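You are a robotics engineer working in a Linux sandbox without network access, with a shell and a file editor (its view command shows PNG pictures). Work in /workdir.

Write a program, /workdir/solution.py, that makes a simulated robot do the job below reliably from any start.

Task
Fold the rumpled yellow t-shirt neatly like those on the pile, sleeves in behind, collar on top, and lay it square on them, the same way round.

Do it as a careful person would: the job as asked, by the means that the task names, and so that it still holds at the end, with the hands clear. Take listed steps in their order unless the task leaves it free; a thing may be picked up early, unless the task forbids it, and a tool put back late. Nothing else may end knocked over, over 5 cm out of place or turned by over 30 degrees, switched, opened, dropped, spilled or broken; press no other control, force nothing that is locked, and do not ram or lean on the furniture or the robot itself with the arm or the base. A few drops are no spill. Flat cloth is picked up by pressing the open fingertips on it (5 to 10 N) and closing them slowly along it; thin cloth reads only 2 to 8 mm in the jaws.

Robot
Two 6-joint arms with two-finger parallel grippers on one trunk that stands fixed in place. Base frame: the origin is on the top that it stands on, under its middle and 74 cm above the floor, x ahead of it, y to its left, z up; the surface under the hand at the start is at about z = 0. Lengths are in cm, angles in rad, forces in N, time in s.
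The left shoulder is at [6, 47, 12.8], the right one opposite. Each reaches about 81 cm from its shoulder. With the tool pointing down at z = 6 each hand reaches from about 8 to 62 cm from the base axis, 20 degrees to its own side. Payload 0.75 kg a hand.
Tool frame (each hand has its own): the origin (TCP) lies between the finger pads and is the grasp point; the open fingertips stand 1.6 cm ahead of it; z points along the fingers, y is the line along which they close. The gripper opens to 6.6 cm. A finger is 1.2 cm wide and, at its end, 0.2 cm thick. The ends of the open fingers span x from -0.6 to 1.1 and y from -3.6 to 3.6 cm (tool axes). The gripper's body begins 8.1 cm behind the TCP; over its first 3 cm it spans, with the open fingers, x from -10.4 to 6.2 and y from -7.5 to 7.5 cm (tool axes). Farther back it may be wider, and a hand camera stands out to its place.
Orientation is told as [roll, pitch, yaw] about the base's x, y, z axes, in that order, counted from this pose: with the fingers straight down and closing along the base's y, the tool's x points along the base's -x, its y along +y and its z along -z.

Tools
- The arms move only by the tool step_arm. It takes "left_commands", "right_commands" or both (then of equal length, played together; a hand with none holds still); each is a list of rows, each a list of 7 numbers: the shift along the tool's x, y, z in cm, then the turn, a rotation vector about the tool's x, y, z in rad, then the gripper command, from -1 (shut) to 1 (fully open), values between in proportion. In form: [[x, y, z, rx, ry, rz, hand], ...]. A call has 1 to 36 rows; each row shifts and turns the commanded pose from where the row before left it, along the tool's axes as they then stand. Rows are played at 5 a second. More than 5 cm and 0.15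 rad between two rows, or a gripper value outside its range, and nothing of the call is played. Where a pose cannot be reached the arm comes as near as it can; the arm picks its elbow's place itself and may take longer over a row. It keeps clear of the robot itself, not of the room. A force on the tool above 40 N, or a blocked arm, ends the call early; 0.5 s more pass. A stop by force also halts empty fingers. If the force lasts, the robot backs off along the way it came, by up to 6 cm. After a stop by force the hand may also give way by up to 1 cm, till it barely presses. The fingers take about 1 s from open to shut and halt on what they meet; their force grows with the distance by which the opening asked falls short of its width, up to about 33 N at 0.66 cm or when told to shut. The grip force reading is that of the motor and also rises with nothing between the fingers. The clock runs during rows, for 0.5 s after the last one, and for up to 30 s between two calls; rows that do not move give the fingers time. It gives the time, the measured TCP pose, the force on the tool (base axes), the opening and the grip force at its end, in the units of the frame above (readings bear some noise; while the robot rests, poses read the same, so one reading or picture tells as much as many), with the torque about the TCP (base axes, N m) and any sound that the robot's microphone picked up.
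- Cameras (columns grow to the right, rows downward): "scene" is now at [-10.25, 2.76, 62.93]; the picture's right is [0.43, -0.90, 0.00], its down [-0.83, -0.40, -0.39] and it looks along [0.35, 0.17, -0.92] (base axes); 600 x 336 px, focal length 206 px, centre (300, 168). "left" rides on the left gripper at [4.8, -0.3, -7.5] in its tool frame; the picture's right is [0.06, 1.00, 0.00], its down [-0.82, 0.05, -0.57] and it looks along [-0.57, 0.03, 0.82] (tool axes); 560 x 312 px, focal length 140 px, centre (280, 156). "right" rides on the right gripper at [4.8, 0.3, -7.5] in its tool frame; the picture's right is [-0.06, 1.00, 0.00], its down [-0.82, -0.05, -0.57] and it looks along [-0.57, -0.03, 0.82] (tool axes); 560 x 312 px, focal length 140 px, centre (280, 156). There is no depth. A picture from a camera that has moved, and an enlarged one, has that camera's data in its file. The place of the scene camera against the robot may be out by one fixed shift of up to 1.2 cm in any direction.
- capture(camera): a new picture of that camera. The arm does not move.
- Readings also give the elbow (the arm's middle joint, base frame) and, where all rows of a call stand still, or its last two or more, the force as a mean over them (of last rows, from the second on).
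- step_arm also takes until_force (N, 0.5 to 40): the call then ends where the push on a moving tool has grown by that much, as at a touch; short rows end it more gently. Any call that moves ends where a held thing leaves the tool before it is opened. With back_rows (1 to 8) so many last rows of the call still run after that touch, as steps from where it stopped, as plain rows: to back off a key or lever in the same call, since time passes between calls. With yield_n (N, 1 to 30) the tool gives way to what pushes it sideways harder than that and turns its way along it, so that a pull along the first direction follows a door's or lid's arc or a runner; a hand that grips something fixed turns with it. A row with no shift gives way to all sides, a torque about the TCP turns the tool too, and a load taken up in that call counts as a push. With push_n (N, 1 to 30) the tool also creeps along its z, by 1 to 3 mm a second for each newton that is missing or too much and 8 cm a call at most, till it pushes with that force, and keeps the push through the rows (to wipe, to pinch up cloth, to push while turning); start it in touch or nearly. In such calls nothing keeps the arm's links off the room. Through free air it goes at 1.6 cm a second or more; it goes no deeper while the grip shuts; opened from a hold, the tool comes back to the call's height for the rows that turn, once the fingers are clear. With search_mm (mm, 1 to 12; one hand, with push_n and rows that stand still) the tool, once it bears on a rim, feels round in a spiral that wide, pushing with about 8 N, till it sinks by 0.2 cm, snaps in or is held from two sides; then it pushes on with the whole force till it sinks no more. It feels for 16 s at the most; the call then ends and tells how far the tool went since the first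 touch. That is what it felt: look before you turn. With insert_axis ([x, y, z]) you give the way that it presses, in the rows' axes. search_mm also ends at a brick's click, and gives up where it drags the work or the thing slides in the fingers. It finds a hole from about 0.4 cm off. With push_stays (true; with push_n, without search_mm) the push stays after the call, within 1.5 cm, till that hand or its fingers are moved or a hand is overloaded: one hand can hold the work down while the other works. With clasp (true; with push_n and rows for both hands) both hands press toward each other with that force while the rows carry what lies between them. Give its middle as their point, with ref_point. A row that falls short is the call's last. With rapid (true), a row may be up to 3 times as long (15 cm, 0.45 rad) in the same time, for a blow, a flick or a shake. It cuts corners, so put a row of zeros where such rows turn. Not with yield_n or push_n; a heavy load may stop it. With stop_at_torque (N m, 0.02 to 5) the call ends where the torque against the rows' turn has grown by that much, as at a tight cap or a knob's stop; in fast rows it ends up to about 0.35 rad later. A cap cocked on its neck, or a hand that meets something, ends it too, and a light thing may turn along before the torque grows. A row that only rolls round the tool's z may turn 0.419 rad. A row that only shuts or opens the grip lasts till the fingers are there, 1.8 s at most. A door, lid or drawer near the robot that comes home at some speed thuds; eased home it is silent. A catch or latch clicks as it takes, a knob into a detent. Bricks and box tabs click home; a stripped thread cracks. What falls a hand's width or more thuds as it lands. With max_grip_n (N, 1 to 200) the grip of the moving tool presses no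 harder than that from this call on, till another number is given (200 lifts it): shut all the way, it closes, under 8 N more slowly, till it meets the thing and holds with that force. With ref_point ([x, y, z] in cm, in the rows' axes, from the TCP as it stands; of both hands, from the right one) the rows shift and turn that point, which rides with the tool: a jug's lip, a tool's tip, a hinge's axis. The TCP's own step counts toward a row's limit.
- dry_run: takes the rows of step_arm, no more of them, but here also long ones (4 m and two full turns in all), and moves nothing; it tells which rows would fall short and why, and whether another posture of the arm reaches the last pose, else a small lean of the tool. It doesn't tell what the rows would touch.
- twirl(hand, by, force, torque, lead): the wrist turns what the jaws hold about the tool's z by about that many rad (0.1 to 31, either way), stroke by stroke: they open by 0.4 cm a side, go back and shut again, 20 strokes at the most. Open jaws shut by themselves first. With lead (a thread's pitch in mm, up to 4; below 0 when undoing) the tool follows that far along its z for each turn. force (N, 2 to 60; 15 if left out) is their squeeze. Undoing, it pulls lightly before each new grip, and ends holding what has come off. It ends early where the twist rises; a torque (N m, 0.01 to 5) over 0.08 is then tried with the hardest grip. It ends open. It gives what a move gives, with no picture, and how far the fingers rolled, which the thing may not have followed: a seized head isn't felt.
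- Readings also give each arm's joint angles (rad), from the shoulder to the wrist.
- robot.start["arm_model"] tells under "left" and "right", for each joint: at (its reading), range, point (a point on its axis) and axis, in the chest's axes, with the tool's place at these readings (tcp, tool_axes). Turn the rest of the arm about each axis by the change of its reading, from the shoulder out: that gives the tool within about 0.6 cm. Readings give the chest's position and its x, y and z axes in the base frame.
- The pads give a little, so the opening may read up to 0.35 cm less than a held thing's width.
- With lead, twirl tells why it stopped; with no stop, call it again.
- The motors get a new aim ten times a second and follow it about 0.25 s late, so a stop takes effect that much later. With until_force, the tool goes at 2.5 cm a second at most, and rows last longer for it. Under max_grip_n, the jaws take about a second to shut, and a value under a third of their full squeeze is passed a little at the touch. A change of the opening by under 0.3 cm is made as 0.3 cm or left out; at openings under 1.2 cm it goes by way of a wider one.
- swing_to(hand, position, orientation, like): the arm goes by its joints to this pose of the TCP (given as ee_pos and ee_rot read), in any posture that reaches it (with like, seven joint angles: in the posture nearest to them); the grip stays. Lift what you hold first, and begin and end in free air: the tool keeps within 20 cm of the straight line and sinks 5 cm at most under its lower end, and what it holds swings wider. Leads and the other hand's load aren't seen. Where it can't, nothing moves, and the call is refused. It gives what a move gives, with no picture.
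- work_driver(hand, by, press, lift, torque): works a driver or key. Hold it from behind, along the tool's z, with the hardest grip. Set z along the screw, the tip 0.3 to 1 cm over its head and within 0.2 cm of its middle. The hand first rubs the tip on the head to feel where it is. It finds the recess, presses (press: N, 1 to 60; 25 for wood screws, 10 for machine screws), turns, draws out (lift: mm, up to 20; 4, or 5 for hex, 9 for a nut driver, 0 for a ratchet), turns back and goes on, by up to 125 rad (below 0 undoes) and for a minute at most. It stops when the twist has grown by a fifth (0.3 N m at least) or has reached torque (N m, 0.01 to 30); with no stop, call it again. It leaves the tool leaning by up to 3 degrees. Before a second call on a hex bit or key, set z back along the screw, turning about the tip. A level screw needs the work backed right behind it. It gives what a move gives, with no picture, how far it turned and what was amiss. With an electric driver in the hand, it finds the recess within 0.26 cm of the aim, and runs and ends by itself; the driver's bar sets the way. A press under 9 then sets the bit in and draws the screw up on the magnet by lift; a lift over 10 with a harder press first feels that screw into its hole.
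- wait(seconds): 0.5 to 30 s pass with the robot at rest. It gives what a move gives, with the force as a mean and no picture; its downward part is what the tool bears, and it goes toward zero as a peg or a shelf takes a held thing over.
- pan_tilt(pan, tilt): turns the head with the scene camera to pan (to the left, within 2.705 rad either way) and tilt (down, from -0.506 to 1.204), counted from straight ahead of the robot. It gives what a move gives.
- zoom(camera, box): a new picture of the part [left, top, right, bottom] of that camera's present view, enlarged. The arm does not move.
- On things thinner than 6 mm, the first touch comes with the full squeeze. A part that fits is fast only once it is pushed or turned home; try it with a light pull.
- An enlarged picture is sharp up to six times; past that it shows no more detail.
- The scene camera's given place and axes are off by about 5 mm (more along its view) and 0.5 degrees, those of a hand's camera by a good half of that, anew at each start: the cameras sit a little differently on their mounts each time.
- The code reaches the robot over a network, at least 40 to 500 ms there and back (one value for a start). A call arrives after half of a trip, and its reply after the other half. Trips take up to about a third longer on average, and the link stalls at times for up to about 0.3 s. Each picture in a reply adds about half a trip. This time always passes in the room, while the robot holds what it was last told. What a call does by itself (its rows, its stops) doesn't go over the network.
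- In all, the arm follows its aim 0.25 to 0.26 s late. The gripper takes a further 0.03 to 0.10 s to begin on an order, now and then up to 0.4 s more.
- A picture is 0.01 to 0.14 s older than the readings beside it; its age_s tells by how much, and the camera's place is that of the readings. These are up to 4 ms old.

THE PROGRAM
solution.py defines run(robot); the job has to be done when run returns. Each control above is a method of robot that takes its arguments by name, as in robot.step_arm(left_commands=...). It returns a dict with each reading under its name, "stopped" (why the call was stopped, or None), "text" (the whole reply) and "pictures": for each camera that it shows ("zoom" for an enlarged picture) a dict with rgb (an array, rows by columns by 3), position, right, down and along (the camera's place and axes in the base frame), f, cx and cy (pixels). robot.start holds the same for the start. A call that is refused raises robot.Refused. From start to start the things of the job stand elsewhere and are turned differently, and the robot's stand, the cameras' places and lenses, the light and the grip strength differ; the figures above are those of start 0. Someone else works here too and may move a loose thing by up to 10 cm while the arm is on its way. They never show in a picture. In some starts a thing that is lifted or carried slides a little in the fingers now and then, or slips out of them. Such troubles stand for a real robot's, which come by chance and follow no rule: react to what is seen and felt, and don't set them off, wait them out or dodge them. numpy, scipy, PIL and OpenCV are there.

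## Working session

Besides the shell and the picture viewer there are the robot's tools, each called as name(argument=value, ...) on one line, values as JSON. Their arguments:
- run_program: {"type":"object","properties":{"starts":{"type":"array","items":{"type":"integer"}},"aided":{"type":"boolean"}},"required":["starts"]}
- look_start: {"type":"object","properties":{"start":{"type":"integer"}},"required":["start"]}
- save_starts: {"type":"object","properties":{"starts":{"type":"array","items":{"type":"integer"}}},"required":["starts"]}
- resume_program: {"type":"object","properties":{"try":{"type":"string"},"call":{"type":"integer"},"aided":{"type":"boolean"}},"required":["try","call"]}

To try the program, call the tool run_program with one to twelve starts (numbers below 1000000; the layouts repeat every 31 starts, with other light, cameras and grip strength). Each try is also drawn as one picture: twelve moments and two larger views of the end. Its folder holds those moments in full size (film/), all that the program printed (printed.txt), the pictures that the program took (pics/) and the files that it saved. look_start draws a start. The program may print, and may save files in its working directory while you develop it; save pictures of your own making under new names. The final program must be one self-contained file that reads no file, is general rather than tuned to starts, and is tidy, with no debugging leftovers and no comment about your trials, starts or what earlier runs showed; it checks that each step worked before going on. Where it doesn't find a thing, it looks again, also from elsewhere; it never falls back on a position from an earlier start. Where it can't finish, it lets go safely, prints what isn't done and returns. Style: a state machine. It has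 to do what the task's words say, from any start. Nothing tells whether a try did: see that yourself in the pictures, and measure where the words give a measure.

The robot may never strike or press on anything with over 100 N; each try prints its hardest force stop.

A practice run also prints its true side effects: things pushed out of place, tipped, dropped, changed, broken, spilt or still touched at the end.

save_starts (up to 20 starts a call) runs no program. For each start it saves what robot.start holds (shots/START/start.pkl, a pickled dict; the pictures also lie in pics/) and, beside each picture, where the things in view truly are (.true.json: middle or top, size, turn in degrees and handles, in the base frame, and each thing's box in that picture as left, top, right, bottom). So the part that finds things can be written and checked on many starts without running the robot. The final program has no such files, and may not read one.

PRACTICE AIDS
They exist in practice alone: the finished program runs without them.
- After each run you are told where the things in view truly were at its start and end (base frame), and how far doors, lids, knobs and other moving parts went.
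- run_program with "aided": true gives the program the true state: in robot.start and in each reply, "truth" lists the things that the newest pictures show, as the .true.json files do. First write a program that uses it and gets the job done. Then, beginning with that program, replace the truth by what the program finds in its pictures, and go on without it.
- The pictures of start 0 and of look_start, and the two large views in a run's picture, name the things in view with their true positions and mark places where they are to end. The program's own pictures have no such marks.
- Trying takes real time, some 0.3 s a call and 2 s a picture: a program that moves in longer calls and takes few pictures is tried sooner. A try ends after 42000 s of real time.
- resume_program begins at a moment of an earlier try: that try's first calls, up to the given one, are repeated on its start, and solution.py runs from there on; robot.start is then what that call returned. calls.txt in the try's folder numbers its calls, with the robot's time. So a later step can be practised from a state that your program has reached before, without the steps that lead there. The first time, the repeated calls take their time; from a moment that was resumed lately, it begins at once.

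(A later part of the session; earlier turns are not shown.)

View /workdir/view/a.png

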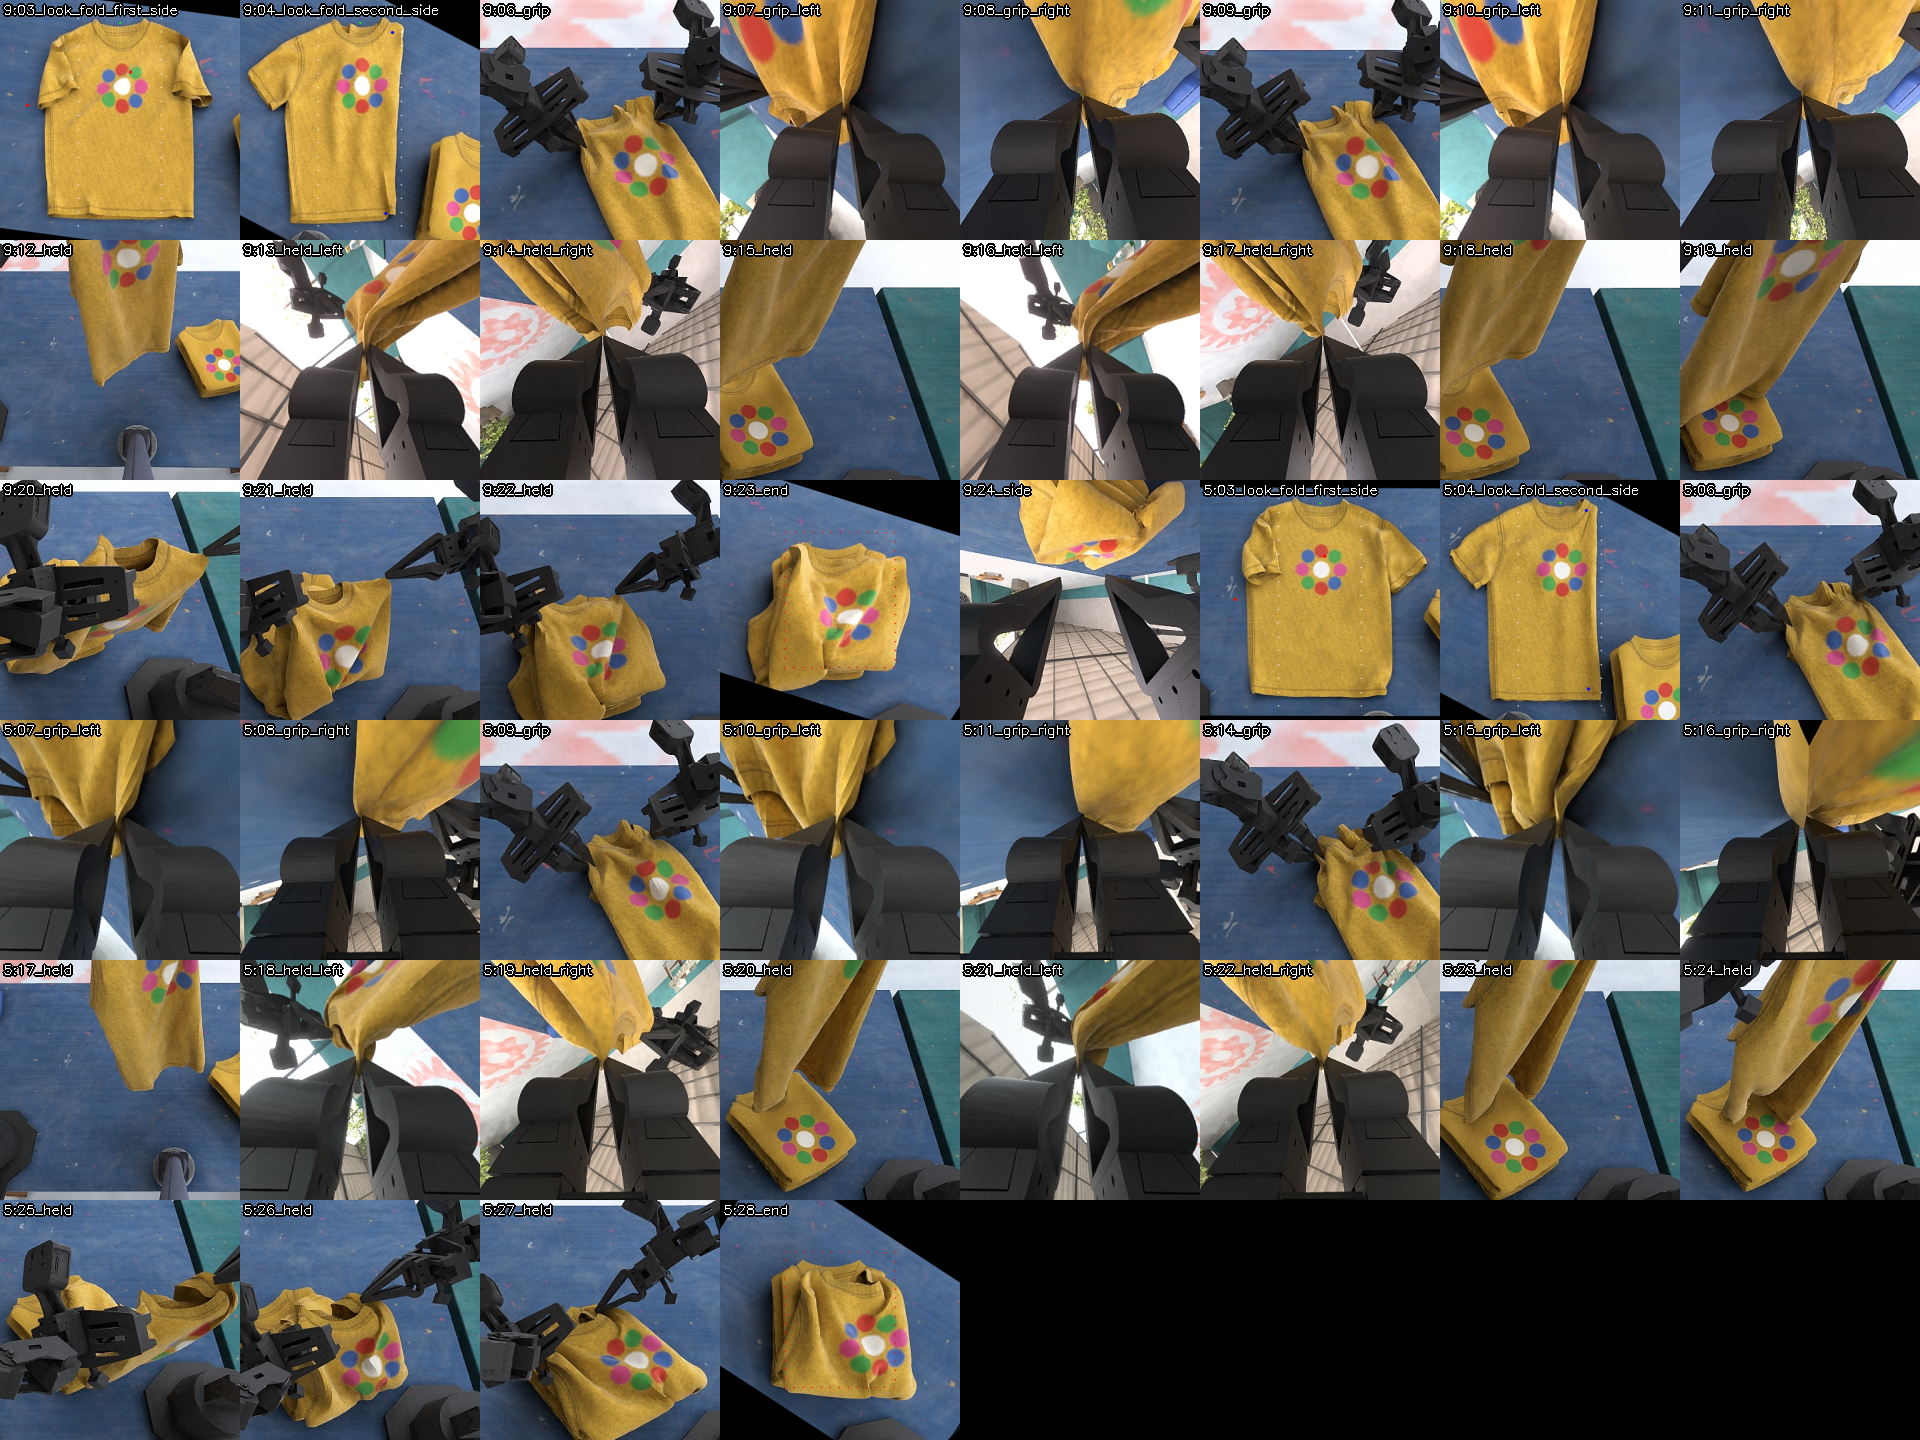

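```bash
cd /workdir; ls; wc -l src/*.py dev/*.py
```

```text
dev
old
pics
runs
shots
solution.py
src
start0
view
   167 src/a_geometry.py
   129 src/b_motion.py
   116 src/c_vision.py
   132 src/d_pattern.py
   250 src/e_room.py
   196 src/f_plan.py
   179 src/g_hands.py
   194 src/h_survey.py
   461 src/i_job.py
     7 dev/build.py
  2056 dev/devsol.py
    17 dev/draw.py
     4 dev/ed.py
   202 dev/exp7.py
   188 dev/exp8.py
   188 dev/exp9.py
    37 dev/fake.py
    17 dev/fk.py
   165 dev/layer.py
    47 dev/layouts.py
   122 dev/lib.py
    17 dev/looks.py
    22 dev/mkset.py
    17 dev/mont.py
     5 dev/piles.py
    59 dev/puppet.py
    11 dev/sheet.py
  1824 dev/sol.py
    32 dev/spy.py
    18 dev/t_cal.py
    30 dev/t_collar.py
    20 dev/t_edge.py
     8 dev/t_fit.py
    22 dev/t_floor.py
    10 dev/t_show.py
    14 dev/t_tab.py
    26 dev/tipcal.py
     8 dev/variants.py
  7017 total
```

```bash
cd /workdir; cat src/a_geometry.py src/b_motion.py
```

```text
import contextlib
import enum
import functools
import itertools
import math

import cv2
import numpy as np
from scipy.optimize import least_squares
from scipy.spatial.transform import Rotation

SIDES = ("left", "right")
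OTHER = {"left": "right", "right": "left"}
SIGN = {"left": 1.0, "right": -1.0}
UP = np.array([0.0, 0.0, 1.0])
QUARTER = math.pi / 2

# The robot (cm, rad).
SHOULDER = {side: np.array([6.0, 47.0 * SIGN[side], 12.8]) for side in SIDES}
UPPER_ARM, FOREARM, HAND = 30.6, 30.0, 21.6
WRIST_REACH, WRIST_BEND, STOOP = 59.0, 2.08, 1.2
TOOL_DOWN = np.diag([-1.0, 1.0, -1.0])
FULL_OPENING = 6.6
FINGERTIP = np.array([0.25, 0.0, 1.6])
GRIPPER_HULL = np.array(
    [[6.2, 0, -7], [2.5, 7.5, -8.1], [2.5, -7.5, -8.1], [-2.5, 7.5, -8.1], [-2.5, -7.5, -8.1],
     [2.5, 0, -8.1], [2, 4, -4], [2, -4, -4], [-10.4, 2.5, -8.1], [-10.4, -2.5, -8.1],
     [-13, 0, -12], [4, 0, -14], [4, 4, -20], [4, -4, -20]]) - FINGERTIP
POST_FOOT, POST_TOP = np.array([1.0, 0.0, 0.0]), np.array([-16.0, 0.0, 52.0])
HEAD, HEAD_RADIUS = np.array([-14.0, 0.0, 61.0]), 9.0
POST_RADIUS, POST_FOOT_RADIUS, ARM_FOOT_RADIUS = 2.5, 5.0, 10.7


class Setback(Exception):
    """A step did not work; the job looks again and goes on from what it sees."""


class OutOfReach(Setback):
    """The hands cannot do a step where the shirt lies."""


# ---------------------------------------------------------------- geometry

def unit(vector):
    vector = np.asarray(vector, float)
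    return vector / (np.linalg.norm(vector, axis=-1, keepdims=True) + 1e-9)


def heading(vector):
    return math.atan2(vector[1], vector[0])


def direction(angle):
    return np.stack([np.cos(angle), np.sin(angle)], -1)


def wrapped(angle, period=2 * math.pi):
    return (angle + period / 2) % period - period / 2


def at_height(xy, z):
    xy = np.asarray(xy, float)[..., :2]
    return np.concatenate([xy, np.broadcast_to(z, xy.shape[:-1])[..., None]], -1)


def turn(rotation_vector):
    return Rotation.from_rotvec(rotation_vector).as_matrix()


def turn_between(start, end):
    """The rotation vector, in the axes of start, that leads from start to end."""
    return Rotation.from_matrix(start.T @ end).as_rotvec()


def tool_axes(yaw, tilt):
    """The tool leaning by tilt towards yaw, its fingers closing level and across yaw."""
    yaw, tilt = np.broadcast_arrays(yaw, tilt)
    ahead, sine, cosine = at_height(direction(yaw), 0.0), np.sin(tilt)[..., None], np.cos(tilt)[..., None]
    return np.stack([-cosine * ahead - sine * UP, np.cross(UP, ahead), sine * ahead - cosine * UP], -1)


def lean_of(axes):
    """The level rotation vector by which a tool leans away from straight down."""
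    return unit(np.cross(-UP, axes[:, 2])) * math.acos(np.clip(-axes[2, 2], -1, 1))


def yaw_of(axes):
    """The yaw that a tool has when it is stood upright."""
    return heading(-(turn(-lean_of(axes)) @ axes)[:, 0])


def bearing(side, point):
    return heading(np.asarray(point)[:2] - SHOULDER[side][:2])


def outward(side, point, tilt):
    """The pose at point with the tool leaning straight away from the arm's shoulder."""
    return np.asarray(point, float), tool_axes(bearing(side, point), tilt)


def give(side, point):
    """By how many cm a hand's aim has to sink for each newton that it is to press at this point."""
    return (np.linalg.norm((point - SHOULDER[side])[:2]) / 28) ** 1.8 / 28


def arm_posture(side, point, axes):
    """Shoulder-to-wrist distance, upper arm's stoop, wrist's bend and forearm's direction for poses."""
    wrist = point - HAND * axes[..., 2] - SHOULDER[side]
    span = np.linalg.norm(wrist, axis=-1)
    inner = np.arccos(np.clip((span ** 2 + FOREARM ** 2 - UPPER_ARM ** 2) / (2 * span * FOREARM), -1, 1))
    slope = np.arctan2(np.hypot(wrist[..., 0], wrist[..., 1]), wrist[..., 2])
    forearm = at_height(unit(wrist[..., :2]) * np.sin(slope + inner)[..., None], np.cos(slope + inner))
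    return span, slope - inner, np.arccos(np.clip((forearm * axes[..., 2]).sum(-1), -1, 1)), forearm


def within_reach(side, point, axes):
    """The nearest pose that the arm holds without stretching out or overbending its wrist."""
    for _ in range(400):
        span, stoop, bend, _ = arm_posture(side, point, axes)
        if span <= WRIST_REACH and stoop <= STOOP and bend <= WRIST_BEND:
            break
        away = unit(point - SHOULDER[side])
        if axes[:, 2] @ away > 0.9:
            point = point - 0.1 * away
        else:
            axes = turn(0.01 * unit(np.cross(axes[:, 2], away))) @ axes
    return point, axes


def post_distance(points):
    """The distance of points from the head and the post that carries it."""
    along = POST_TOP - POST_FOOT
    share = np.clip((points - POST_FOOT) @ along / (along @ along), 0, 1)
    return np.minimum(np.linalg.norm(points - POST_FOOT - share[..., None] * along, axis=-1) - POST_RADIUS,
                      np.linalg.norm(points - HEAD, axis=-1) - HEAD_RADIUS)


def excess(values):
    """The squares of what lies above zero."""
    return np.maximum(values, 0) ** 2


def box_distance(local, half_size):
    """Signed distance of points from a rectangle about the origin."""
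    beyond = np.abs(local) - half_size
    return np.linalg.norm(np.maximum(beyond, 0), axis=-1) + np.minimum(beyond.max(-1), 0)


class Frame:
    """Axes on the table: v runs towards a shirt's collar and u to the right of that."""

    def __init__(self, origin, angle):
        self.origin = np.asarray(origin, float)
        self.angle = float(angle)
        self.v = direction(self.angle)
        self.u = np.array([self.v[1], -self.v[0]])

    def world(self, local):
        local = np.asarray(local, float)
        return self.origin + local[..., :1] * self.u + local[..., 1:] * self.v

    def local(self, points):
        offset = np.asarray(points, float)[..., :2] - self.origin
        return np.stack([offset @ self.u, offset @ self.v], -1)

    def moved(self, local=(0.0, 0.0), twist=0.0):
        return Frame(self.world(local), self.angle + twist)


# ---------------------------------------------------------------- motion

class Arms:
    """Moves both hands through poses, each the fingertips' place and the tool's axes in the base frame.

    Rows are queued, and flush() plays them in short calls.
    """

    ROW_SHIFT, ROW_TURN = 4.5, 0.14
    ROWS_PER_CALL, ROWS_WITH_CLOTH = 16, 9
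    LARGEST_LAG, FRICTION = 5.5, 3.0

    def __init__(self, robot):
        self.robot = robot
        self.reading = robot.start
        self.rows = []
        self.aim = {side: self.pose(side) for side in SIDES}
        self.opening = {side: self.width(side) for side in SIDES}

    def pose(self, side):
        axes = Rotation.from_euler("xyz", self.reading[side + "_ee_rot"]).as_matrix() @ TOOL_DOWN
        return np.array(self.reading[side + "_ee_pos"], float) + axes @ FINGERTIP, axes

    def place(self, side):
        return self.pose(side)[0]

    def lag(self, side):
        """How far the soft joints have left a hand from its aim."""
        return self.place(side) - self.aim[side][0]

    def width(self, side):
        return float(self.reading[side + "_grip_width"])

    def push(self, side):
        """How hard a hand that has just come down presses on what is under it."""
        return self.reading[side + "_ft_force"][2] - self.FRICTION

    def holds_cloth(self, side):
        return self.opening[side] == 0 and 0.04 < self.width(side) < 2.5

    def resync(self):
        """Starts afresh from where the hands are measured to be."""
        self.rows = []
        self.reading = self.robot.wait(seconds=0.5)
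        self.aim = {side: self.pose(side) for side in SIDES}
        self.opening = {side: 0.0 if self.width(side) < 1.2 else self.width(side) for side in SIDES}

    def step(self, poses=None, openings=None):
        """Queues one row."""
        row = {}
        for side in SIDES:
            (point, axes), opening = self.aim[side], self.opening[side]
            self.aim[side] = next_point, next_axes = (poses or {}).get(side, (point, axes))
            self.opening[side] = (openings or {}).get(side, opening)
            shift = next_point - point - (next_axes - axes) @ FINGERTIP
            grip = min(2 * self.opening[side] / FULL_OPENING - 1, 1)
            command = [float(value) for value in (*(axes.T @ shift), *turn_between(axes, next_axes), grip)]
            row[side] = command, next_point, side in (poses or {}) or side in (openings or {})
        self.rows.append(row)

    def pause(self, sides, rows):
        for _ in range(rows):
            self.step({side: self.aim[side] for side in sides})

    def work_fingers(self, openings, rows, shifts=None):
        """Queues an even change of the openings; a slight roll keeps the rows from waiting for the fingers."""
        starts = {side: (*self.aim[side], self.opening[side]) for side in openings}
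        for row in range(1, rows + 1):
            roll, share = turn((0, 0, 0.004 * (row % 2))), row / rows
            self.step({side: (point + share * shifts[side] if shifts else point, axes @ roll)
                       for side, (point, axes, _) in starts.items()},
                      {side: (1 - share) * opening + share * openings[side] for side, (_, _, opening) in starts.items()})

    def flush(self):
        while self.rows:
            most = self.ROWS_WITH_CLOTH if any(0.04 < self.width(side) < 2.5 for side in SIDES) else self.ROWS_PER_CALL
            size = math.ceil(len(self.rows) / math.ceil(len(self.rows) / most))
            part, self.rows = self.rows[:size], self.rows[size:]
            sides = [side for side in SIDES if any(row[side][2] for row in part)]
            self.reading = self.robot.step_arm(**{side + "_commands": [row[side][0] for row in part] for side in sides})
            if self.reading["stopped"]:
                raise Setback("a move was stopped: " + str(self.reading["stopped"]))
            if "out of reach" in self.reading["text"] or any(
                    np.linalg.norm(self.place(side) - part[-1][side][1]) > self.LARGEST_LAG for side in sides):
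                raise Setback("a hand fell short of its pose")

    def queue(self, ways, speed=ROW_SHIFT, openings=None):
        """Queues the hands' lists of (point, axes or None) to be gone through together, at speed cm a row."""
        here = {side: self.aim[side] for side in ways}
        fine = []
        for index in range(max(map(len, ways.values()))):
            goal = {}
            for side, way in ways.items():
                point, axes = way[min(index, len(way) - 1)]
                goal[side] = np.asarray(point, float), here[side][1] if axes is None else axes
            count = 1 + int(8 * self._rows_needed(here, goal, speed))
            fine += [{side: within_reach(side, *pose) for side, pose in poses.items()}
                     for poses in self._between(here, goal, count)]
            here = goal
        for poses, following in zip(fine, fine[1:] + [None]):
            if following is None or self._rows_needed(self.aim, following, speed) > 1:
                count = 1 + int(self._rows_needed(self.aim, poses, self.ROW_SHIFT))
                for row in self._between(self.aim, poses, count):
                    self.step(row, openings)

    def move(self, ways, speed=ROW_SHIFT, openings=None):
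        self.queue(ways, speed, openings)
        self.flush()

    @staticmethod
    def _between(starts, ends, count):
        lines = {side: (*starts[side], point - starts[side][0], turn_between(starts[side][1], axes))
                 for side, (point, axes) in ends.items()}
        return [{side: (point + share * shift, axes @ turn(share * twist))
                 for side, (point, axes, shift, twist) in lines.items()} for share in np.arange(1, count + 1) / count]

    def _rows_needed(self, starts, ends, speed):
        return max(max(np.linalg.norm(point - starts[side][0]) / speed,
                       np.linalg.norm(turn_between(starts[side][1], axes)) / self.ROW_TURN)
                   for side, (point, axes) in ends.items())

    def swing(self, side, point, axes):
        """Goes to a pose by the joints, which frees a stuck arm and makes its aim exact again."""
        angles = Rotation.from_matrix(axes @ TOOL_DOWN).as_euler("xyz")
        self.reading = self.robot.swing_to(hand=side, position=(point - axes @ FINGERTIP).tolist(),
                                           orientation=angles.tolist(), like=[0.0, -0.3, 0.0, 1.7, 0.0, 1.7, 0.0])
        self.aim[side] = (point, axes) if np.linalg.norm(self.place(side) - point) < 3 else self.pose(side)
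```

```bash
cd /workdir; cat src/c_vision.py src/d_pattern.py
```

```text
# ---------------------------------------------------------------- pictures

class View:
    """One picture with its camera, put right by a shift and a small turn of the camera."""

    def __init__(self, picture, correction=np.zeros(6)):
        self.rgb = np.asarray(picture["rgb"])
        self.position = np.asarray(picture["position"], float) + correction[:3]
        self.axes = np.array([picture[key] for key in ("right", "down", "along")], float).T @ turn(correction[3:])
        self.f = float(picture["f"])
        self.centre = np.array([picture["cx"], picture["cy"]], float)

    def pixel(self, points):
        local = (np.asarray(points, float) - self.position) @ self.axes
        return self.centre + self.f * local[..., :2] / np.maximum(local[..., 2:], 1e-3)

    def ray(self, pixels):
        return unit(at_height((np.asarray(pixels, float) - self.centre) / self.f, 1.0) @ self.axes.T)

    def on_plane(self, pixels, point, normal):
        rays = self.ray(pixels)
        return self.position + rays * (((point - self.position) @ normal) / (rays @ normal))[..., None]

    def sample(self, image, points):
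        """The values of an image of this view at a 2-D array of points in the room."""
        where = np.clip(self.pixel(points) - 0.5, -1e4, 1e4).astype(np.float32)
        return cv2.remap(image, where[..., 0], where[..., 1], cv2.INTER_LINEAR)

    def covered_by(self, corners):
        """The pixels inside the convex hull of some points in the room."""
        mask = np.zeros(self.rgb.shape[:2], np.uint8)
        if ((corners - self.position) @ self.axes[:, 2]).min() > 1:
            cv2.fillConvexPoly(mask, cv2.convexHull(np.round(self.pixel(corners) - 0.5).astype(np.int32)), 1)
        return mask > 0


class Grid:
    """A raster over a rectangle of a plane; rows run along the first coordinate."""

    def __init__(self, low, high, per_cm):
        self.low, self.per_cm = np.asarray(low, float), per_cm
        self.shape = tuple(np.ceil((np.asarray(high) - self.low) * per_cm).astype(int))

    def points(self, cells=None):
        if cells is None:
            cells = np.stack(np.indices(self.shape), -1)
        return self.low + cells / self.per_cm

    def cells(self, points):
        return (np.asarray(points, float)[..., :2] - self.low) * self.per_cm

    def filled(self, polygon):
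        mask = np.zeros(self.shape, np.uint8)
        cv2.fillPoly(mask, [np.round(16 * self.cells(polygon)[:, ::-1]).astype(np.int32)], 1, shift=4)
        return mask > 0


class Region:
    """A patch of a plane, with its outline and the signed distance from it (negative inside)."""

    def __init__(self, grid, mask):
        self.grid, self.mask = grid, mask
        inside = mask.astype(np.uint8)
        outer = cv2.distanceTransform(1 - inside, cv2.DIST_L2, cv2.DIST_MASK_PRECISE)
        inner = cv2.distanceTransform(inside, cv2.DIST_L2, cv2.DIST_MASK_PRECISE)
        self.field = cv2.GaussianBlur(np.where(mask, 0.5 - inner, outer - 0.5) / grid.per_cm, (0, 0), 0.8)
        contour = max(cv2.findContours(inside, cv2.RETR_EXTERNAL, cv2.CHAIN_APPROX_NONE)[0], key=len)
        self.outline = resampled(grid.points(contour[:, 0, ::-1]), 0.25)
        self.area = mask.sum() / grid.per_cm ** 2
        self.centre = grid.points(np.argwhere(mask).mean(0))

    def distance(self, points):
        cells = self.grid.cells(points)
        held = np.clip(cells, 0, np.array(self.grid.shape) - 1.001)
        whole = held.astype(int)
        i, j = whole[..., 0], whole[..., 1]
        a, b = held[..., 0] - i, held[..., 1] - j
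        field = self.field
        return ((field[i, j] * (1 - b) + field[i, j + 1] * b) * (1 - a)
                + (field[i + 1, j] * (1 - b) + field[i + 1, j + 1] * b) * a
                + np.abs(cells - held).sum(-1) / self.grid.per_cm)

    def nearest_edge(self, point):
        return self.outline[np.linalg.norm(self.outline - point, axis=1).argmin()]


def resampled(polygon, spacing):
    """Evenly spaced points round a closed polygon."""
    closed = np.vstack([polygon, polygon[:1]])
    along = np.concatenate([[0], np.cumsum(np.linalg.norm(np.diff(closed, axis=0), axis=1))])
    marks = np.linspace(0, along[-1], max(3, round(along[-1] / spacing)), endpoint=False)
    return np.stack([np.interp(marks, along, closed[:, k]) for k in (0, 1)], -1)


def yellow(rgb):
    """The pixels of the cloth's colour, in light and in shade."""
    red, green, blue = cv2.split(cv2.GaussianBlur(rgb.astype(np.float32), (0, 0), 0.8))
    return ((np.minimum(red, 1.25 * green) - blue > 0.27 * red + 5) & (green < 1.13 * red) & (green > 0.48 * red))


def opened(mask, size):
    kernel = cv2.getStructuringElement(cv2.MORPH_ELLIPSE, (size, size))
    return cv2.morphologyEx(mask.astype(np.uint8), cv2.MORPH_OPEN, kernel) > 0


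def widened(mask, size):
    return cv2.dilate(mask.astype(np.uint8), cv2.getStructuringElement(cv2.MORPH_ELLIPSE, (size, size))) > 0


def patches(mask, least=1):
    """The connected parts of a mask with their holes filled, the largest first."""
    contours = cv2.findContours(mask.astype(np.uint8), cv2.RETR_EXTERNAL, cv2.CHAIN_APPROX_NONE)[0]
    return [cv2.drawContours(np.zeros(mask.shape, np.uint8), [contour], -1, 1, cv2.FILLED) > 0
            for contour in sorted(contours, key=cv2.contourArea, reverse=True) if cv2.contourArea(contour) >= least]


# ---------------------------------------------------------------- the shirt's pattern

# The flat shirt (cm): u from its middle line, v from the middle of its neck.
LENGTH, HALF_WIDTH, PRINT_DEPTH = 43.2, 15.3, 14.4
CREASE, HEM_CREASE = 9.0, 7.8
HALF_OUTLINE = np.array([(0, -0.2), (5.6, 0.8), (7, -0.2), (13.2, -2.9), (24.5, -10.2), (18.8, -18.7),
                         (HALF_WIDTH, -17.2), (HALF_WIDTH, -LENGTH)])
OUTLINE = np.vstack([HALF_OUTLINE, HALF_OUTLINE[:0:-1] * (-1, 1)])
HALF_TOP = np.array([(0, -0.3), (1, -0.23), (2, -0.11), (3, 0.1), (4, 0.39), (4.5, 0.64), (5, 0.98), (5.5, 0.93),
                     (6, 0.54), (6.5, 0.06), (7, -0.19), (8, -0.66), (9, -1.12), (10, -1.53), (14, -3.5)])


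def tips_of(silhouette, depth=3.0):
    """The corners of a silhouette, as (index on its outline, inward direction, sharpness)."""
    outline = silhouette.outline
    step = round(depth / 0.25)
    before, after = np.roll(outline, step, 0) - outline, np.roll(outline, -step, 0) - outline
    inwards = unit(unit(before) + unit(after))
    sharpness = np.where(silhouette.distance(outline + 0.5 * (before + after)) < 0,
                         math.pi - np.arccos(np.clip((unit(before) * unit(after)).sum(1), -1, 1)), 0)
    return [(k, inwards[k], float(sharpness[k])) for k in range(len(outline))
            if sharpness[k] > 0.5 and sharpness[k] >= np.roll(sharpness, step - k)[:2 * step + 1].max()]


def likely_hems(silhouette):
    """Straight edges between two corners that may be the hem: (doubt, frame, width), the best first."""
    outline, found = silhouette.outline, []
    corners = [index for index, _, sharpness in tips_of(silhouette) if sharpness > 0.6]
    for first, second in itertools.permutations(corners, 2):
        ring = np.roll(outline, -first, 0)
        last = (second - first) % len(outline)
        width = np.linalg.norm(ring[last] - ring[0])
        if not 23 < width < 36 or 0.25 * last > 1.3 * width:
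            continue
        frame = Frame((ring[0] + ring[last]) / 2, heading(ring[last] - ring[0]) + QUARTER)
        if frame.local(silhouette.centre)[1] < 0:
            frame = Frame(frame.origin, frame.angle + math.pi)
        ring = frame.local(ring)
        doubt = ((width - 30.8) / 2.5) ** 2 + (np.abs(ring[:last, 1]).mean() / 0.9) ** 2
        doubt += excess((34 - ring[:, 1].max()) / 4) + excess((ring[:, 1].max() - 47) / 2)
        for corner, way in ((0, -1), (last, 1)):
            flank = (ring[(corner + way * np.arange(12, 76)) % len(ring)] - ring[corner]) * (-np.sign(ring[corner, 0]), 1)
            slant = np.median(np.arctan2(flank[:, 0], flank[:, 1]))
            doubt += (slant / (0.21 if slant < 0 else 0.49)) ** 2 + np.abs(flank @ direction(-slant)).mean() ** 2
        found.append((float(doubt), frame, float(width)))
    return sorted(found, key=lambda entry: entry[0])


def likely_collars(silhouette, reach=10.0):
    """The stretches of the outline that look most like the collar: (error, frame at the neck), the best first."""
    half = HALF_TOP[HALF_TOP[:, 0] <= reach]
    top = np.vstack([half[:0:-1] * (-1, 1), half])
    before, after = np.roll(silhouette.outline, 21, 0), np.roll(silhouette.outline, -21, 0)
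    ups = unit(after - before)[:, ::-1] * (-1, 1)
    ups *= np.sign(np.median(silhouette.distance(silhouette.outline + ups)))
    necks = (before + after) / 2 - 0.95 * ups
    laid = necks[:, None] + top[:, :1] * (ups[:, ::-1] * (1, -1))[:, None] + top[:, 1:] * ups[:, None]
    errors = (silhouette.distance(laid) ** 2).mean(1)
    shoulders = np.maximum(top[:, :1] * (1, -1) - 6, 0) / 4

    def residuals(values):
        bent = top * (1 + values[3] / 10, 1) + np.outer(shoulders @ values[4:], (0, 1))
        return np.concatenate([silhouette.distance(Frame(values[:2], values[2] / 8).world(bent)), 0.75 * values[3:]])

    dips = [k for k in np.argsort(errors) if errors[k] <= np.roll(errors, 10 - k)[:21].min()]
    fits = [least_squares(residuals, [*necks[k], 8 * heading(ups[k]), 0, 0, 0], max_nfev=15) for k in dips[:5]]
    return [(math.sqrt(2 * fit.cost / len(top)), Frame(fit.x[:2], fit.x[2] / 8))
            for fit in sorted(fits, key=lambda fit: fit.cost)]


def farthest(points, axis, way, marks):
    """The indices of the points of an outline that lie farthest one way along an axis, at marks of the other axis."""
    aside = np.abs(points[:, 1 - axis] - np.reshape(marks, (-1, 1)))
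    return (way * points[:, axis] - 200 * np.maximum(aside - 0.4, 0)).argmax(1)


class Edge:
    """The straight line nearest to one side of an outline between two marks, as far as that side is in plain view."""

    def __init__(self, points, plain, axis, way, low, high, usual):
        marks = np.linspace(low, high, 29)
        found = farthest(points, axis, way, marks)
        marks, values = marks[plain[found]], points[found[plain[found]], axis]
        self.seen = len(marks) > 3
        if not self.seen:
            marks, values = np.zeros(1), np.array([usual])
        first, second = np.nonzero(marks[:, None] - marks > 4)
        self.slope = float(np.median((values[second] - values[first]) / (marks[second] - marks[first]))) if len(first) > 5 else 0.0
        self.offset = float(np.median(values - self.slope * marks))
        self.roughness = float(np.sqrt(np.mean((values - self.at(marks)) ** 2)))
        self.bulge = float(np.max(way * (values - self.at(marks))))

    def at(self, mark):
        return self.offset + self.slope * mark


class Trunk:
    """The hem and the sides of a shirt that lies face up; the sides named in folded are turned under.

    Its frame has its origin at the neck and runs along the shirt's middle line, as the open sides
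    tell it, or else along the creases.
    """

    def __init__(self, outline, plain, neck, folded=()):
        frame, span = neck, {way: way * (7.0 if way in folded else 13.5) for way in (-1, 1)}
        for _ in range(4):
            self.frame, self.outline = frame, frame.local(outline)
            self.hem = Edge(self.outline, plain, 1, -1, span[-1], span[1], -LENGTH)
            self.length = -self.hem.offset
            self.sides = {way: Edge(self.outline, plain, 0, way, 3 - self.length, -4 if way in folded else 19 - self.length,
                                    way * (CREASE if way in folded else HALF_WIDTH)) for way in (-1, 1)}
            level = 8 - self.length
            slopes = [(side.at(level) - way * HALF_WIDTH) / level
                      for way, side in self.sides.items() if side.seen and way not in folded]
            frame = frame.moved(twist=-math.atan(np.mean(slopes or [self.sides[way].slope for way in folded] or 0)))
        self.top = float(self.outline[:, 1].max())

    def top_at(self, u):
        return self.outline[farthest(self.outline, 1, 1, u)[0], 1]

    def edge_at(self, way, v):
        """The outermost point of one side within a finger's width of this level."""
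        return np.array([way * (way * self.outline[farthest(self.outline, 0, way, v + np.linspace(-1, 1, 5)), 0]).max(), v])

    def reach(self, way, v):
        """How far out one side lies at this level."""
        return way * self.sides[way].at(v)

    def width(self, v):
        return self.reach(1, v) + self.reach(-1, v)
```

```bash
cd /workdir; cat src/e_room.py
```

```text
# ---------------------------------------------------------------- the camera, the pile and the table

TABLE_GRID = Grid((-30, -70), (75, 70), 2)
CLOTH_HEIGHT = 0.5


def fingertip_pixel(view, backdrop, tip, axes):
    """Where the end of the shut fingers shows against the backdrop, or None."""
    expected = view.pixel(tip)
    along = unit(expected - view.pixel(tip - 4 * axes[:, 2]))
    per_cm = view.f / np.linalg.norm(tip - view.position)
    pixels = np.stack(np.indices(view.rgb.shape[:2])[::-1], -1) + 0.5
    before = backdrop.sample(backdrop.rgb, view.position + 50 * view.ray(pixels))
    ratio = ((cv2.GaussianBlur(view.rgb, (0, 0), 1.5) + 8.0) / (before + 8.0)).min(-1)
    ratio = np.clip(200 * ratio, 0, 200).astype(np.uint8)
    near = np.linalg.norm(pixels - expected, axis=-1) < 5 * per_cm
    if near.sum() < 100:
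        return None
    limit = cv2.threshold(ratio[near], 0, 1, cv2.THRESH_OTSU)[0]
    fingers = patches(opened(near & (ratio <= limit), 5), per_cm ** 2)
    if not fingers:
        return None
    found = pixels[fingers[0]]
    reach = found @ along
    end = found[reach > reach.max() - 0.35 * per_cm].mean(0)
    end += along * (reach.max() - end @ along)
    return end if np.linalg.norm(end - expected) < 4 * per_cm else None


def camera_correction(sightings):
    """The shift and turn of the scene camera that best explain (picture, point, pixel) sightings."""
    def residuals(correction):
        misses = []
        for picture, point, pixel in sightings:
            view = View(picture, correction)
            misses.append((view.pixel(point) - pixel) * np.linalg.norm(point - view.position) / view.f / 0.35)
        return np.concatenate(misses)

    spread = np.array([1.0, 1.0, 1.0, 0.012, 0.012, 0.012])
    best = least_squares(lambda x: np.concatenate([residuals(x * spread), x]), np.zeros(6),
                         loss="soft_l1", f_scale=1.5).x * spread
    return best, float(np.median(np.linalg.norm(residuals(best).reshape(-1, 2), axis=1)) * 0.35)


class Pile:
    """The stack of folded shirts; its frame lies in the middle of the top one."""

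    HALF_SIZE = np.array([9.2, 11.2])
    PRINT = np.array([0.0, -4.8])
    HEIGHT = 6.2

    def __init__(self, frame):
        self.frame = frame

    def corners(self, margin=0.0, height=HEIGHT):
        ring = self.frame.world(np.array([(1, 1), (-1, 1), (-1, -1), (1, -1)]) * (self.HALF_SIZE + margin))
        return np.vstack([at_height(ring, height), at_height(ring, 0.0)])

    def distance(self, points):
        return box_distance(self.frame.local(points), self.HALF_SIZE + 0.5)

    def shift_from(self, other):
        return float(np.linalg.norm(self.corners() - other.corners(), axis=1).max())


def top_of_pile(view):
    """The yellow patches at the pile's height that bear a print: (cloth, print) pairs of regions."""
    grid = Grid(TABLE_GRID.low, (75, 70), 5)
    cloth = view.sample(255 * yellow(view.rgb).astype(np.uint8), at_height(grid.points(), Pile.HEIGHT)) > 127
    colours = view.sample(view.rgb, at_height(grid.points(), Pile.HEIGHT))
    found = []
    for patch in patches(cloth, 200 * grid.per_cm ** 2):
        marks = opened(patch & ~cloth & (colours.max(-1) > 0.4 * np.median(colours[patch & cloth][:, 0])), 7)
        marks = patches(widened(marks, 9), 35 * grid.per_cm ** 2)
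        if marks:
            found.append((Region(grid, patch), Region(grid, marks[0])))
    return sorted(found, key=lambda pair: -pair[1].area)


def fit_pile(view, cloth, mark):
    """Fits the top shirt's edges that face away from the camera, with the print off its middle."""
    along = np.linspace(-0.7, 0.7, 12)[:, None]
    outwards = np.repeat([(1, 0), (-1, 0), (0, -1), (0, 1)], len(along), axis=0)
    rim = (outwards + np.tile(along, (4, 1)) * outwards[:, ::-1]) * (Pile.HALF_SIZE - (0.3, 0.4))

    def residuals(values):
        frame = Frame(values[:2], values[2] / 10)
        gaps = cloth.distance(frame.world(rim))
        hides_side = ((rim - frame.local(view.position)) * outwards).sum(-1) > 2
        gaps = np.where(hides_side, gaps, np.maximum(gaps, 0) + 0.1 * np.minimum(gaps, 0))
        return np.concatenate([gaps, np.tile(frame.local(mark.centre) - Pile.PRINT, 12)])

    starts = [np.array([*Frame(mark.centre, angle).world(-Pile.PRINT), 10 * angle])
              for angle in np.radians(np.arange(0, 360, 6))]
    start = min(starts, key=lambda values: np.minimum(np.abs(residuals(values)), 3).sum())
    best = least_squares(residuals, start, loss="cauchy", f_scale=0.6, diff_step=1e-3)
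    return Pile(Frame(best.x[:2], wrapped(best.x[2] / 10))), float(np.abs(best.fun).mean())


class Table:
    """How far a point is from the table's edge and from the things that stand on it."""

    def __init__(self, view):
        floor = at_height(TABLE_GRID.points(), 0.0)
        cloth = widened(view.sample(255 * yellow(view.rgb).astype(np.uint8), floor) > 0, 9)
        tone = np.log(cv2.medianBlur(view.sample(view.rgb, floor), 5) + 6.0)
        change = tone - np.median(tone[widened(cloth, 21) & ~cloth], axis=0)
        light = change.mean(-1)
        hue = np.linalg.norm(change - light[..., None], axis=-1)
        bare = patches(opened((np.abs(light + 0.2) < 0.8) & (hue < 0.12 - 0.1 * np.minimum(light, 0)), 5))[0]
        top = TABLE_GRID.filled(cv2.convexHull(TABLE_GRID.points()[bare].astype(np.float32))[:, 0])
        things = opened(top & ~bare & ~cloth, 9)
        things |= np.linalg.norm(floor, axis=-1) < POST_FOOT_RADIUS
        for shoulder in SHOULDER.values():
            things |= np.linalg.norm(floor[..., :2] - shoulder[:2], axis=-1) < ARM_FOOT_RADIUS
        self.top, self.things = Region(TABLE_GRID, top), Region(TABLE_GRID, things)


class Sight:
    """The shirt as one close-up shows it: its silhouette, where that is its own edge, its print and its ridges."""

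    WHOLE_PRINT, STEEP_SHADE = 38.0, 0.15

    def __init__(self, view, silhouette, plain, height):
        self.view, self.silhouette, self.plain = view, silhouette, plain
        per_cm = silhouette.grid.per_cm
        points = silhouette.grid.points()
        colours = view.sample(view.rgb, at_height(points, height))
        lit = colours.max(-1) > 0.4 * np.median(colours[silhouette.mask][:, 0])
        marks = opened((silhouette.field < -0.7) & ~yellow(colours) & lit, 7)
        groups = patches(widened(marks, 15))
        self.print = points[marks & groups[0]] if groups else np.zeros((0, 2))
        self.print_middle = None
        if len(self.print) > self.WHOLE_PRINT * per_cm ** 2:
            self.print_middle = np.array(cv2.minEnclosingCircle(self.print.astype(np.float32))[0])
        bare = ~widened(~yellow(colours), 9) & (silhouette.field < -1.0)
        light = np.log(colours[..., :2].sum(-1) + 10.0)
        shade = cv2.GaussianBlur(light * bare, (0, 0), 2.6) / (cv2.GaussianBlur(1.0 * bare, (0, 0), 2.6) + 1e-6)
        slopes = np.stack(np.gradient(shade), -1) * per_cm
        steep = bare & (np.linalg.norm(slopes, axis=-1) > self.STEEP_SHADE)
        self.ridges, self.slopes = points[steep], slopes[steep]

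    def area_of(self, points, frame, middle, half_size):
        """The area that those of some points of the silhouette's grid cover which lie in a rectangle of a frame."""
        inside = box_distance(frame.local(points) - middle, half_size) < 0
        return float(inside.sum()) / self.silhouette.grid.per_cm ** 2

    def wrinkles(self, trunk):
        """The area of the ridges across a trunk, short of its seams and rounded edges; those along it hang out."""
        left, right = (min(trunk.reach(way, -trunk.length / 2) - 2, 12) for way in (-1, 1))
        return self.area_of(self.ridges[np.abs(self.slopes @ trunk.frame.v) > self.STEEP_SHADE], trunk.frame,
                            ((right - left) / 2, -2 - trunk.length / 2), ((right + left) / 2, trunk.length / 2 - 5))

    def collars(self, reach=10.0):
        """The likely collars whose outline is in plain view."""
        hidden = self.silhouette.outline[~self.plain]
        return [(error, frame) for error, frame in likely_collars(self.silhouette, reach)
                if (np.linalg.norm(hidden - frame.origin, axis=1) < 6).sum() < 12]

    def collar_above_print(self, reach):
        """The frame of the collar that fits with the place of the print, or None."""
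        if self.print_middle is None:
            return None
        for error, collar in likely_collars(self.silhouette, reach):
            if error < 0.36 and np.linalg.norm((collar.local(self.print_middle) + (0, PRINT_DEPTH)) / (4, 2.5)) < 1:
                return collar
        return None

    def neck(self, angle):
        """The frame at the neck of a folded shirt that points about this way, or None."""
        if self.print_middle is None:
            return None
        frame = Frame(self.print_middle, angle)
        outline = frame.local(self.silhouette.outline)
        frame = frame.moved((0, outline[farthest(outline, 1, 1, 0)[0], 1] + 0.3))
        collar = self.collar_above_print(8)
        if collar is not None and np.linalg.norm(collar.origin - frame.origin) < 3.5:
            return frame.moved(frame.local(collar.origin) * (0.6, 1))
        return frame

    def trunk(self, neck, folded=()):
        return Trunk(self.silhouette.outline, self.plain, neck, folded)


class Eyes:
    """The scene camera and what it has shown of the pile and the table."""

    PAN, TILT = 0.0, 1.2
    PILE_MARGIN = 1.2

    def __init__(self, robot):
        self.robot = robot
        self.correction, self.calibrated = np.zeros(6), False
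        self.overview = self.pile = self.table = None

    def turn_head(self, pan=PAN, tilt=TILT):
        self.robot.pan_tilt(pan=pan, tilt=tilt)

    def capture(self):
        self.overview = View(self.robot.capture(camera="scene")["pictures"]["scene"], self.correction)
        return self.overview

    def enlarge(self, points, margin):
        """The raw picture of the part of the view that holds these points."""
        around = np.reshape(points, (-1, 1, 3)) + margin * np.array([(1, 1, 0), (1, -1, 0), (-1, 1, 0), (-1, -1, 0)])
        pixels = self.overview.pixel(around.reshape(-1, 3))
        size = np.array(self.overview.rgb.shape[1::-1])
        low = np.clip(pixels.min(0), 0, size - 20)
        high = np.clip(pixels.max(0), low + 20, size)
        return self.robot.zoom(camera="scene", box=[*low.tolist(), *high.tolist()])["pictures"]["zoom"]

    def close_up(self, points, margin):
        return View(self.enlarge(points, margin), self.correction)

    def find_pile(self, tolerance=0.8):
        """Looks for the pile in the newest overview, near where it was; keeps the last sighting if it is covered."""
        found = [fit_pile(self.overview, *pair) for pair in top_of_pile(self.overview)]
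        found = [(pile, error) for pile, error in found if self.pile is None or pile.shift_from(self.pile) < 18]
        pile, error = min(found, key=lambda entry: entry[1], default=(None, math.inf))
        if error < tolerance:
            self.pile = pile
        return error

    def behind_pile(self, margin):
        """The part of the table that the pile hides."""
        corners = self.overview.on_plane(self.overview.pixel(self.pile.corners(margin)), CLOTH_HEIGHT * UP, UP)
        return Region(TABLE_GRID, TABLE_GRID.filled(cv2.convexHull(corners[:, :2].astype(np.float32))[:, 0]))

    def _cloth(self, view, grid, height):
        mask = yellow(view.rgb) & ~view.covered_by(self.pile.corners(self.PILE_MARGIN))
        mask = view.sample(255 * mask.astype(np.uint8), at_height(grid.points(), height)) > 127
        return patches(opened(mask, 3), 30 * grid.per_cm ** 2)

    def find_shirt(self, height=CLOTH_HEIGHT):
        """The shirt beside the pile, or None if the newest overview does not show it."""
        rough = self._cloth(self.overview, TABLE_GRID, height)
        if not rough:
            return None
        points = TABLE_GRID.points()[rough[0]]
        view = self.close_up(at_height(points[::7], 0.0), 4)
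        grid = Grid(points.min(0) - 8, points.max(0) + 8, 6)
        fine = self._cloth(view, grid, height)
        if not fine:
            return None
        silhouette = Region(grid, fine[0])
        room = np.minimum(self.behind_pile(self.PILE_MARGIN).distance(silhouette.outline),
                          -self.table.top.distance(silhouette.outline))
        return Sight(view, silhouette, room > 0.6, height)
```

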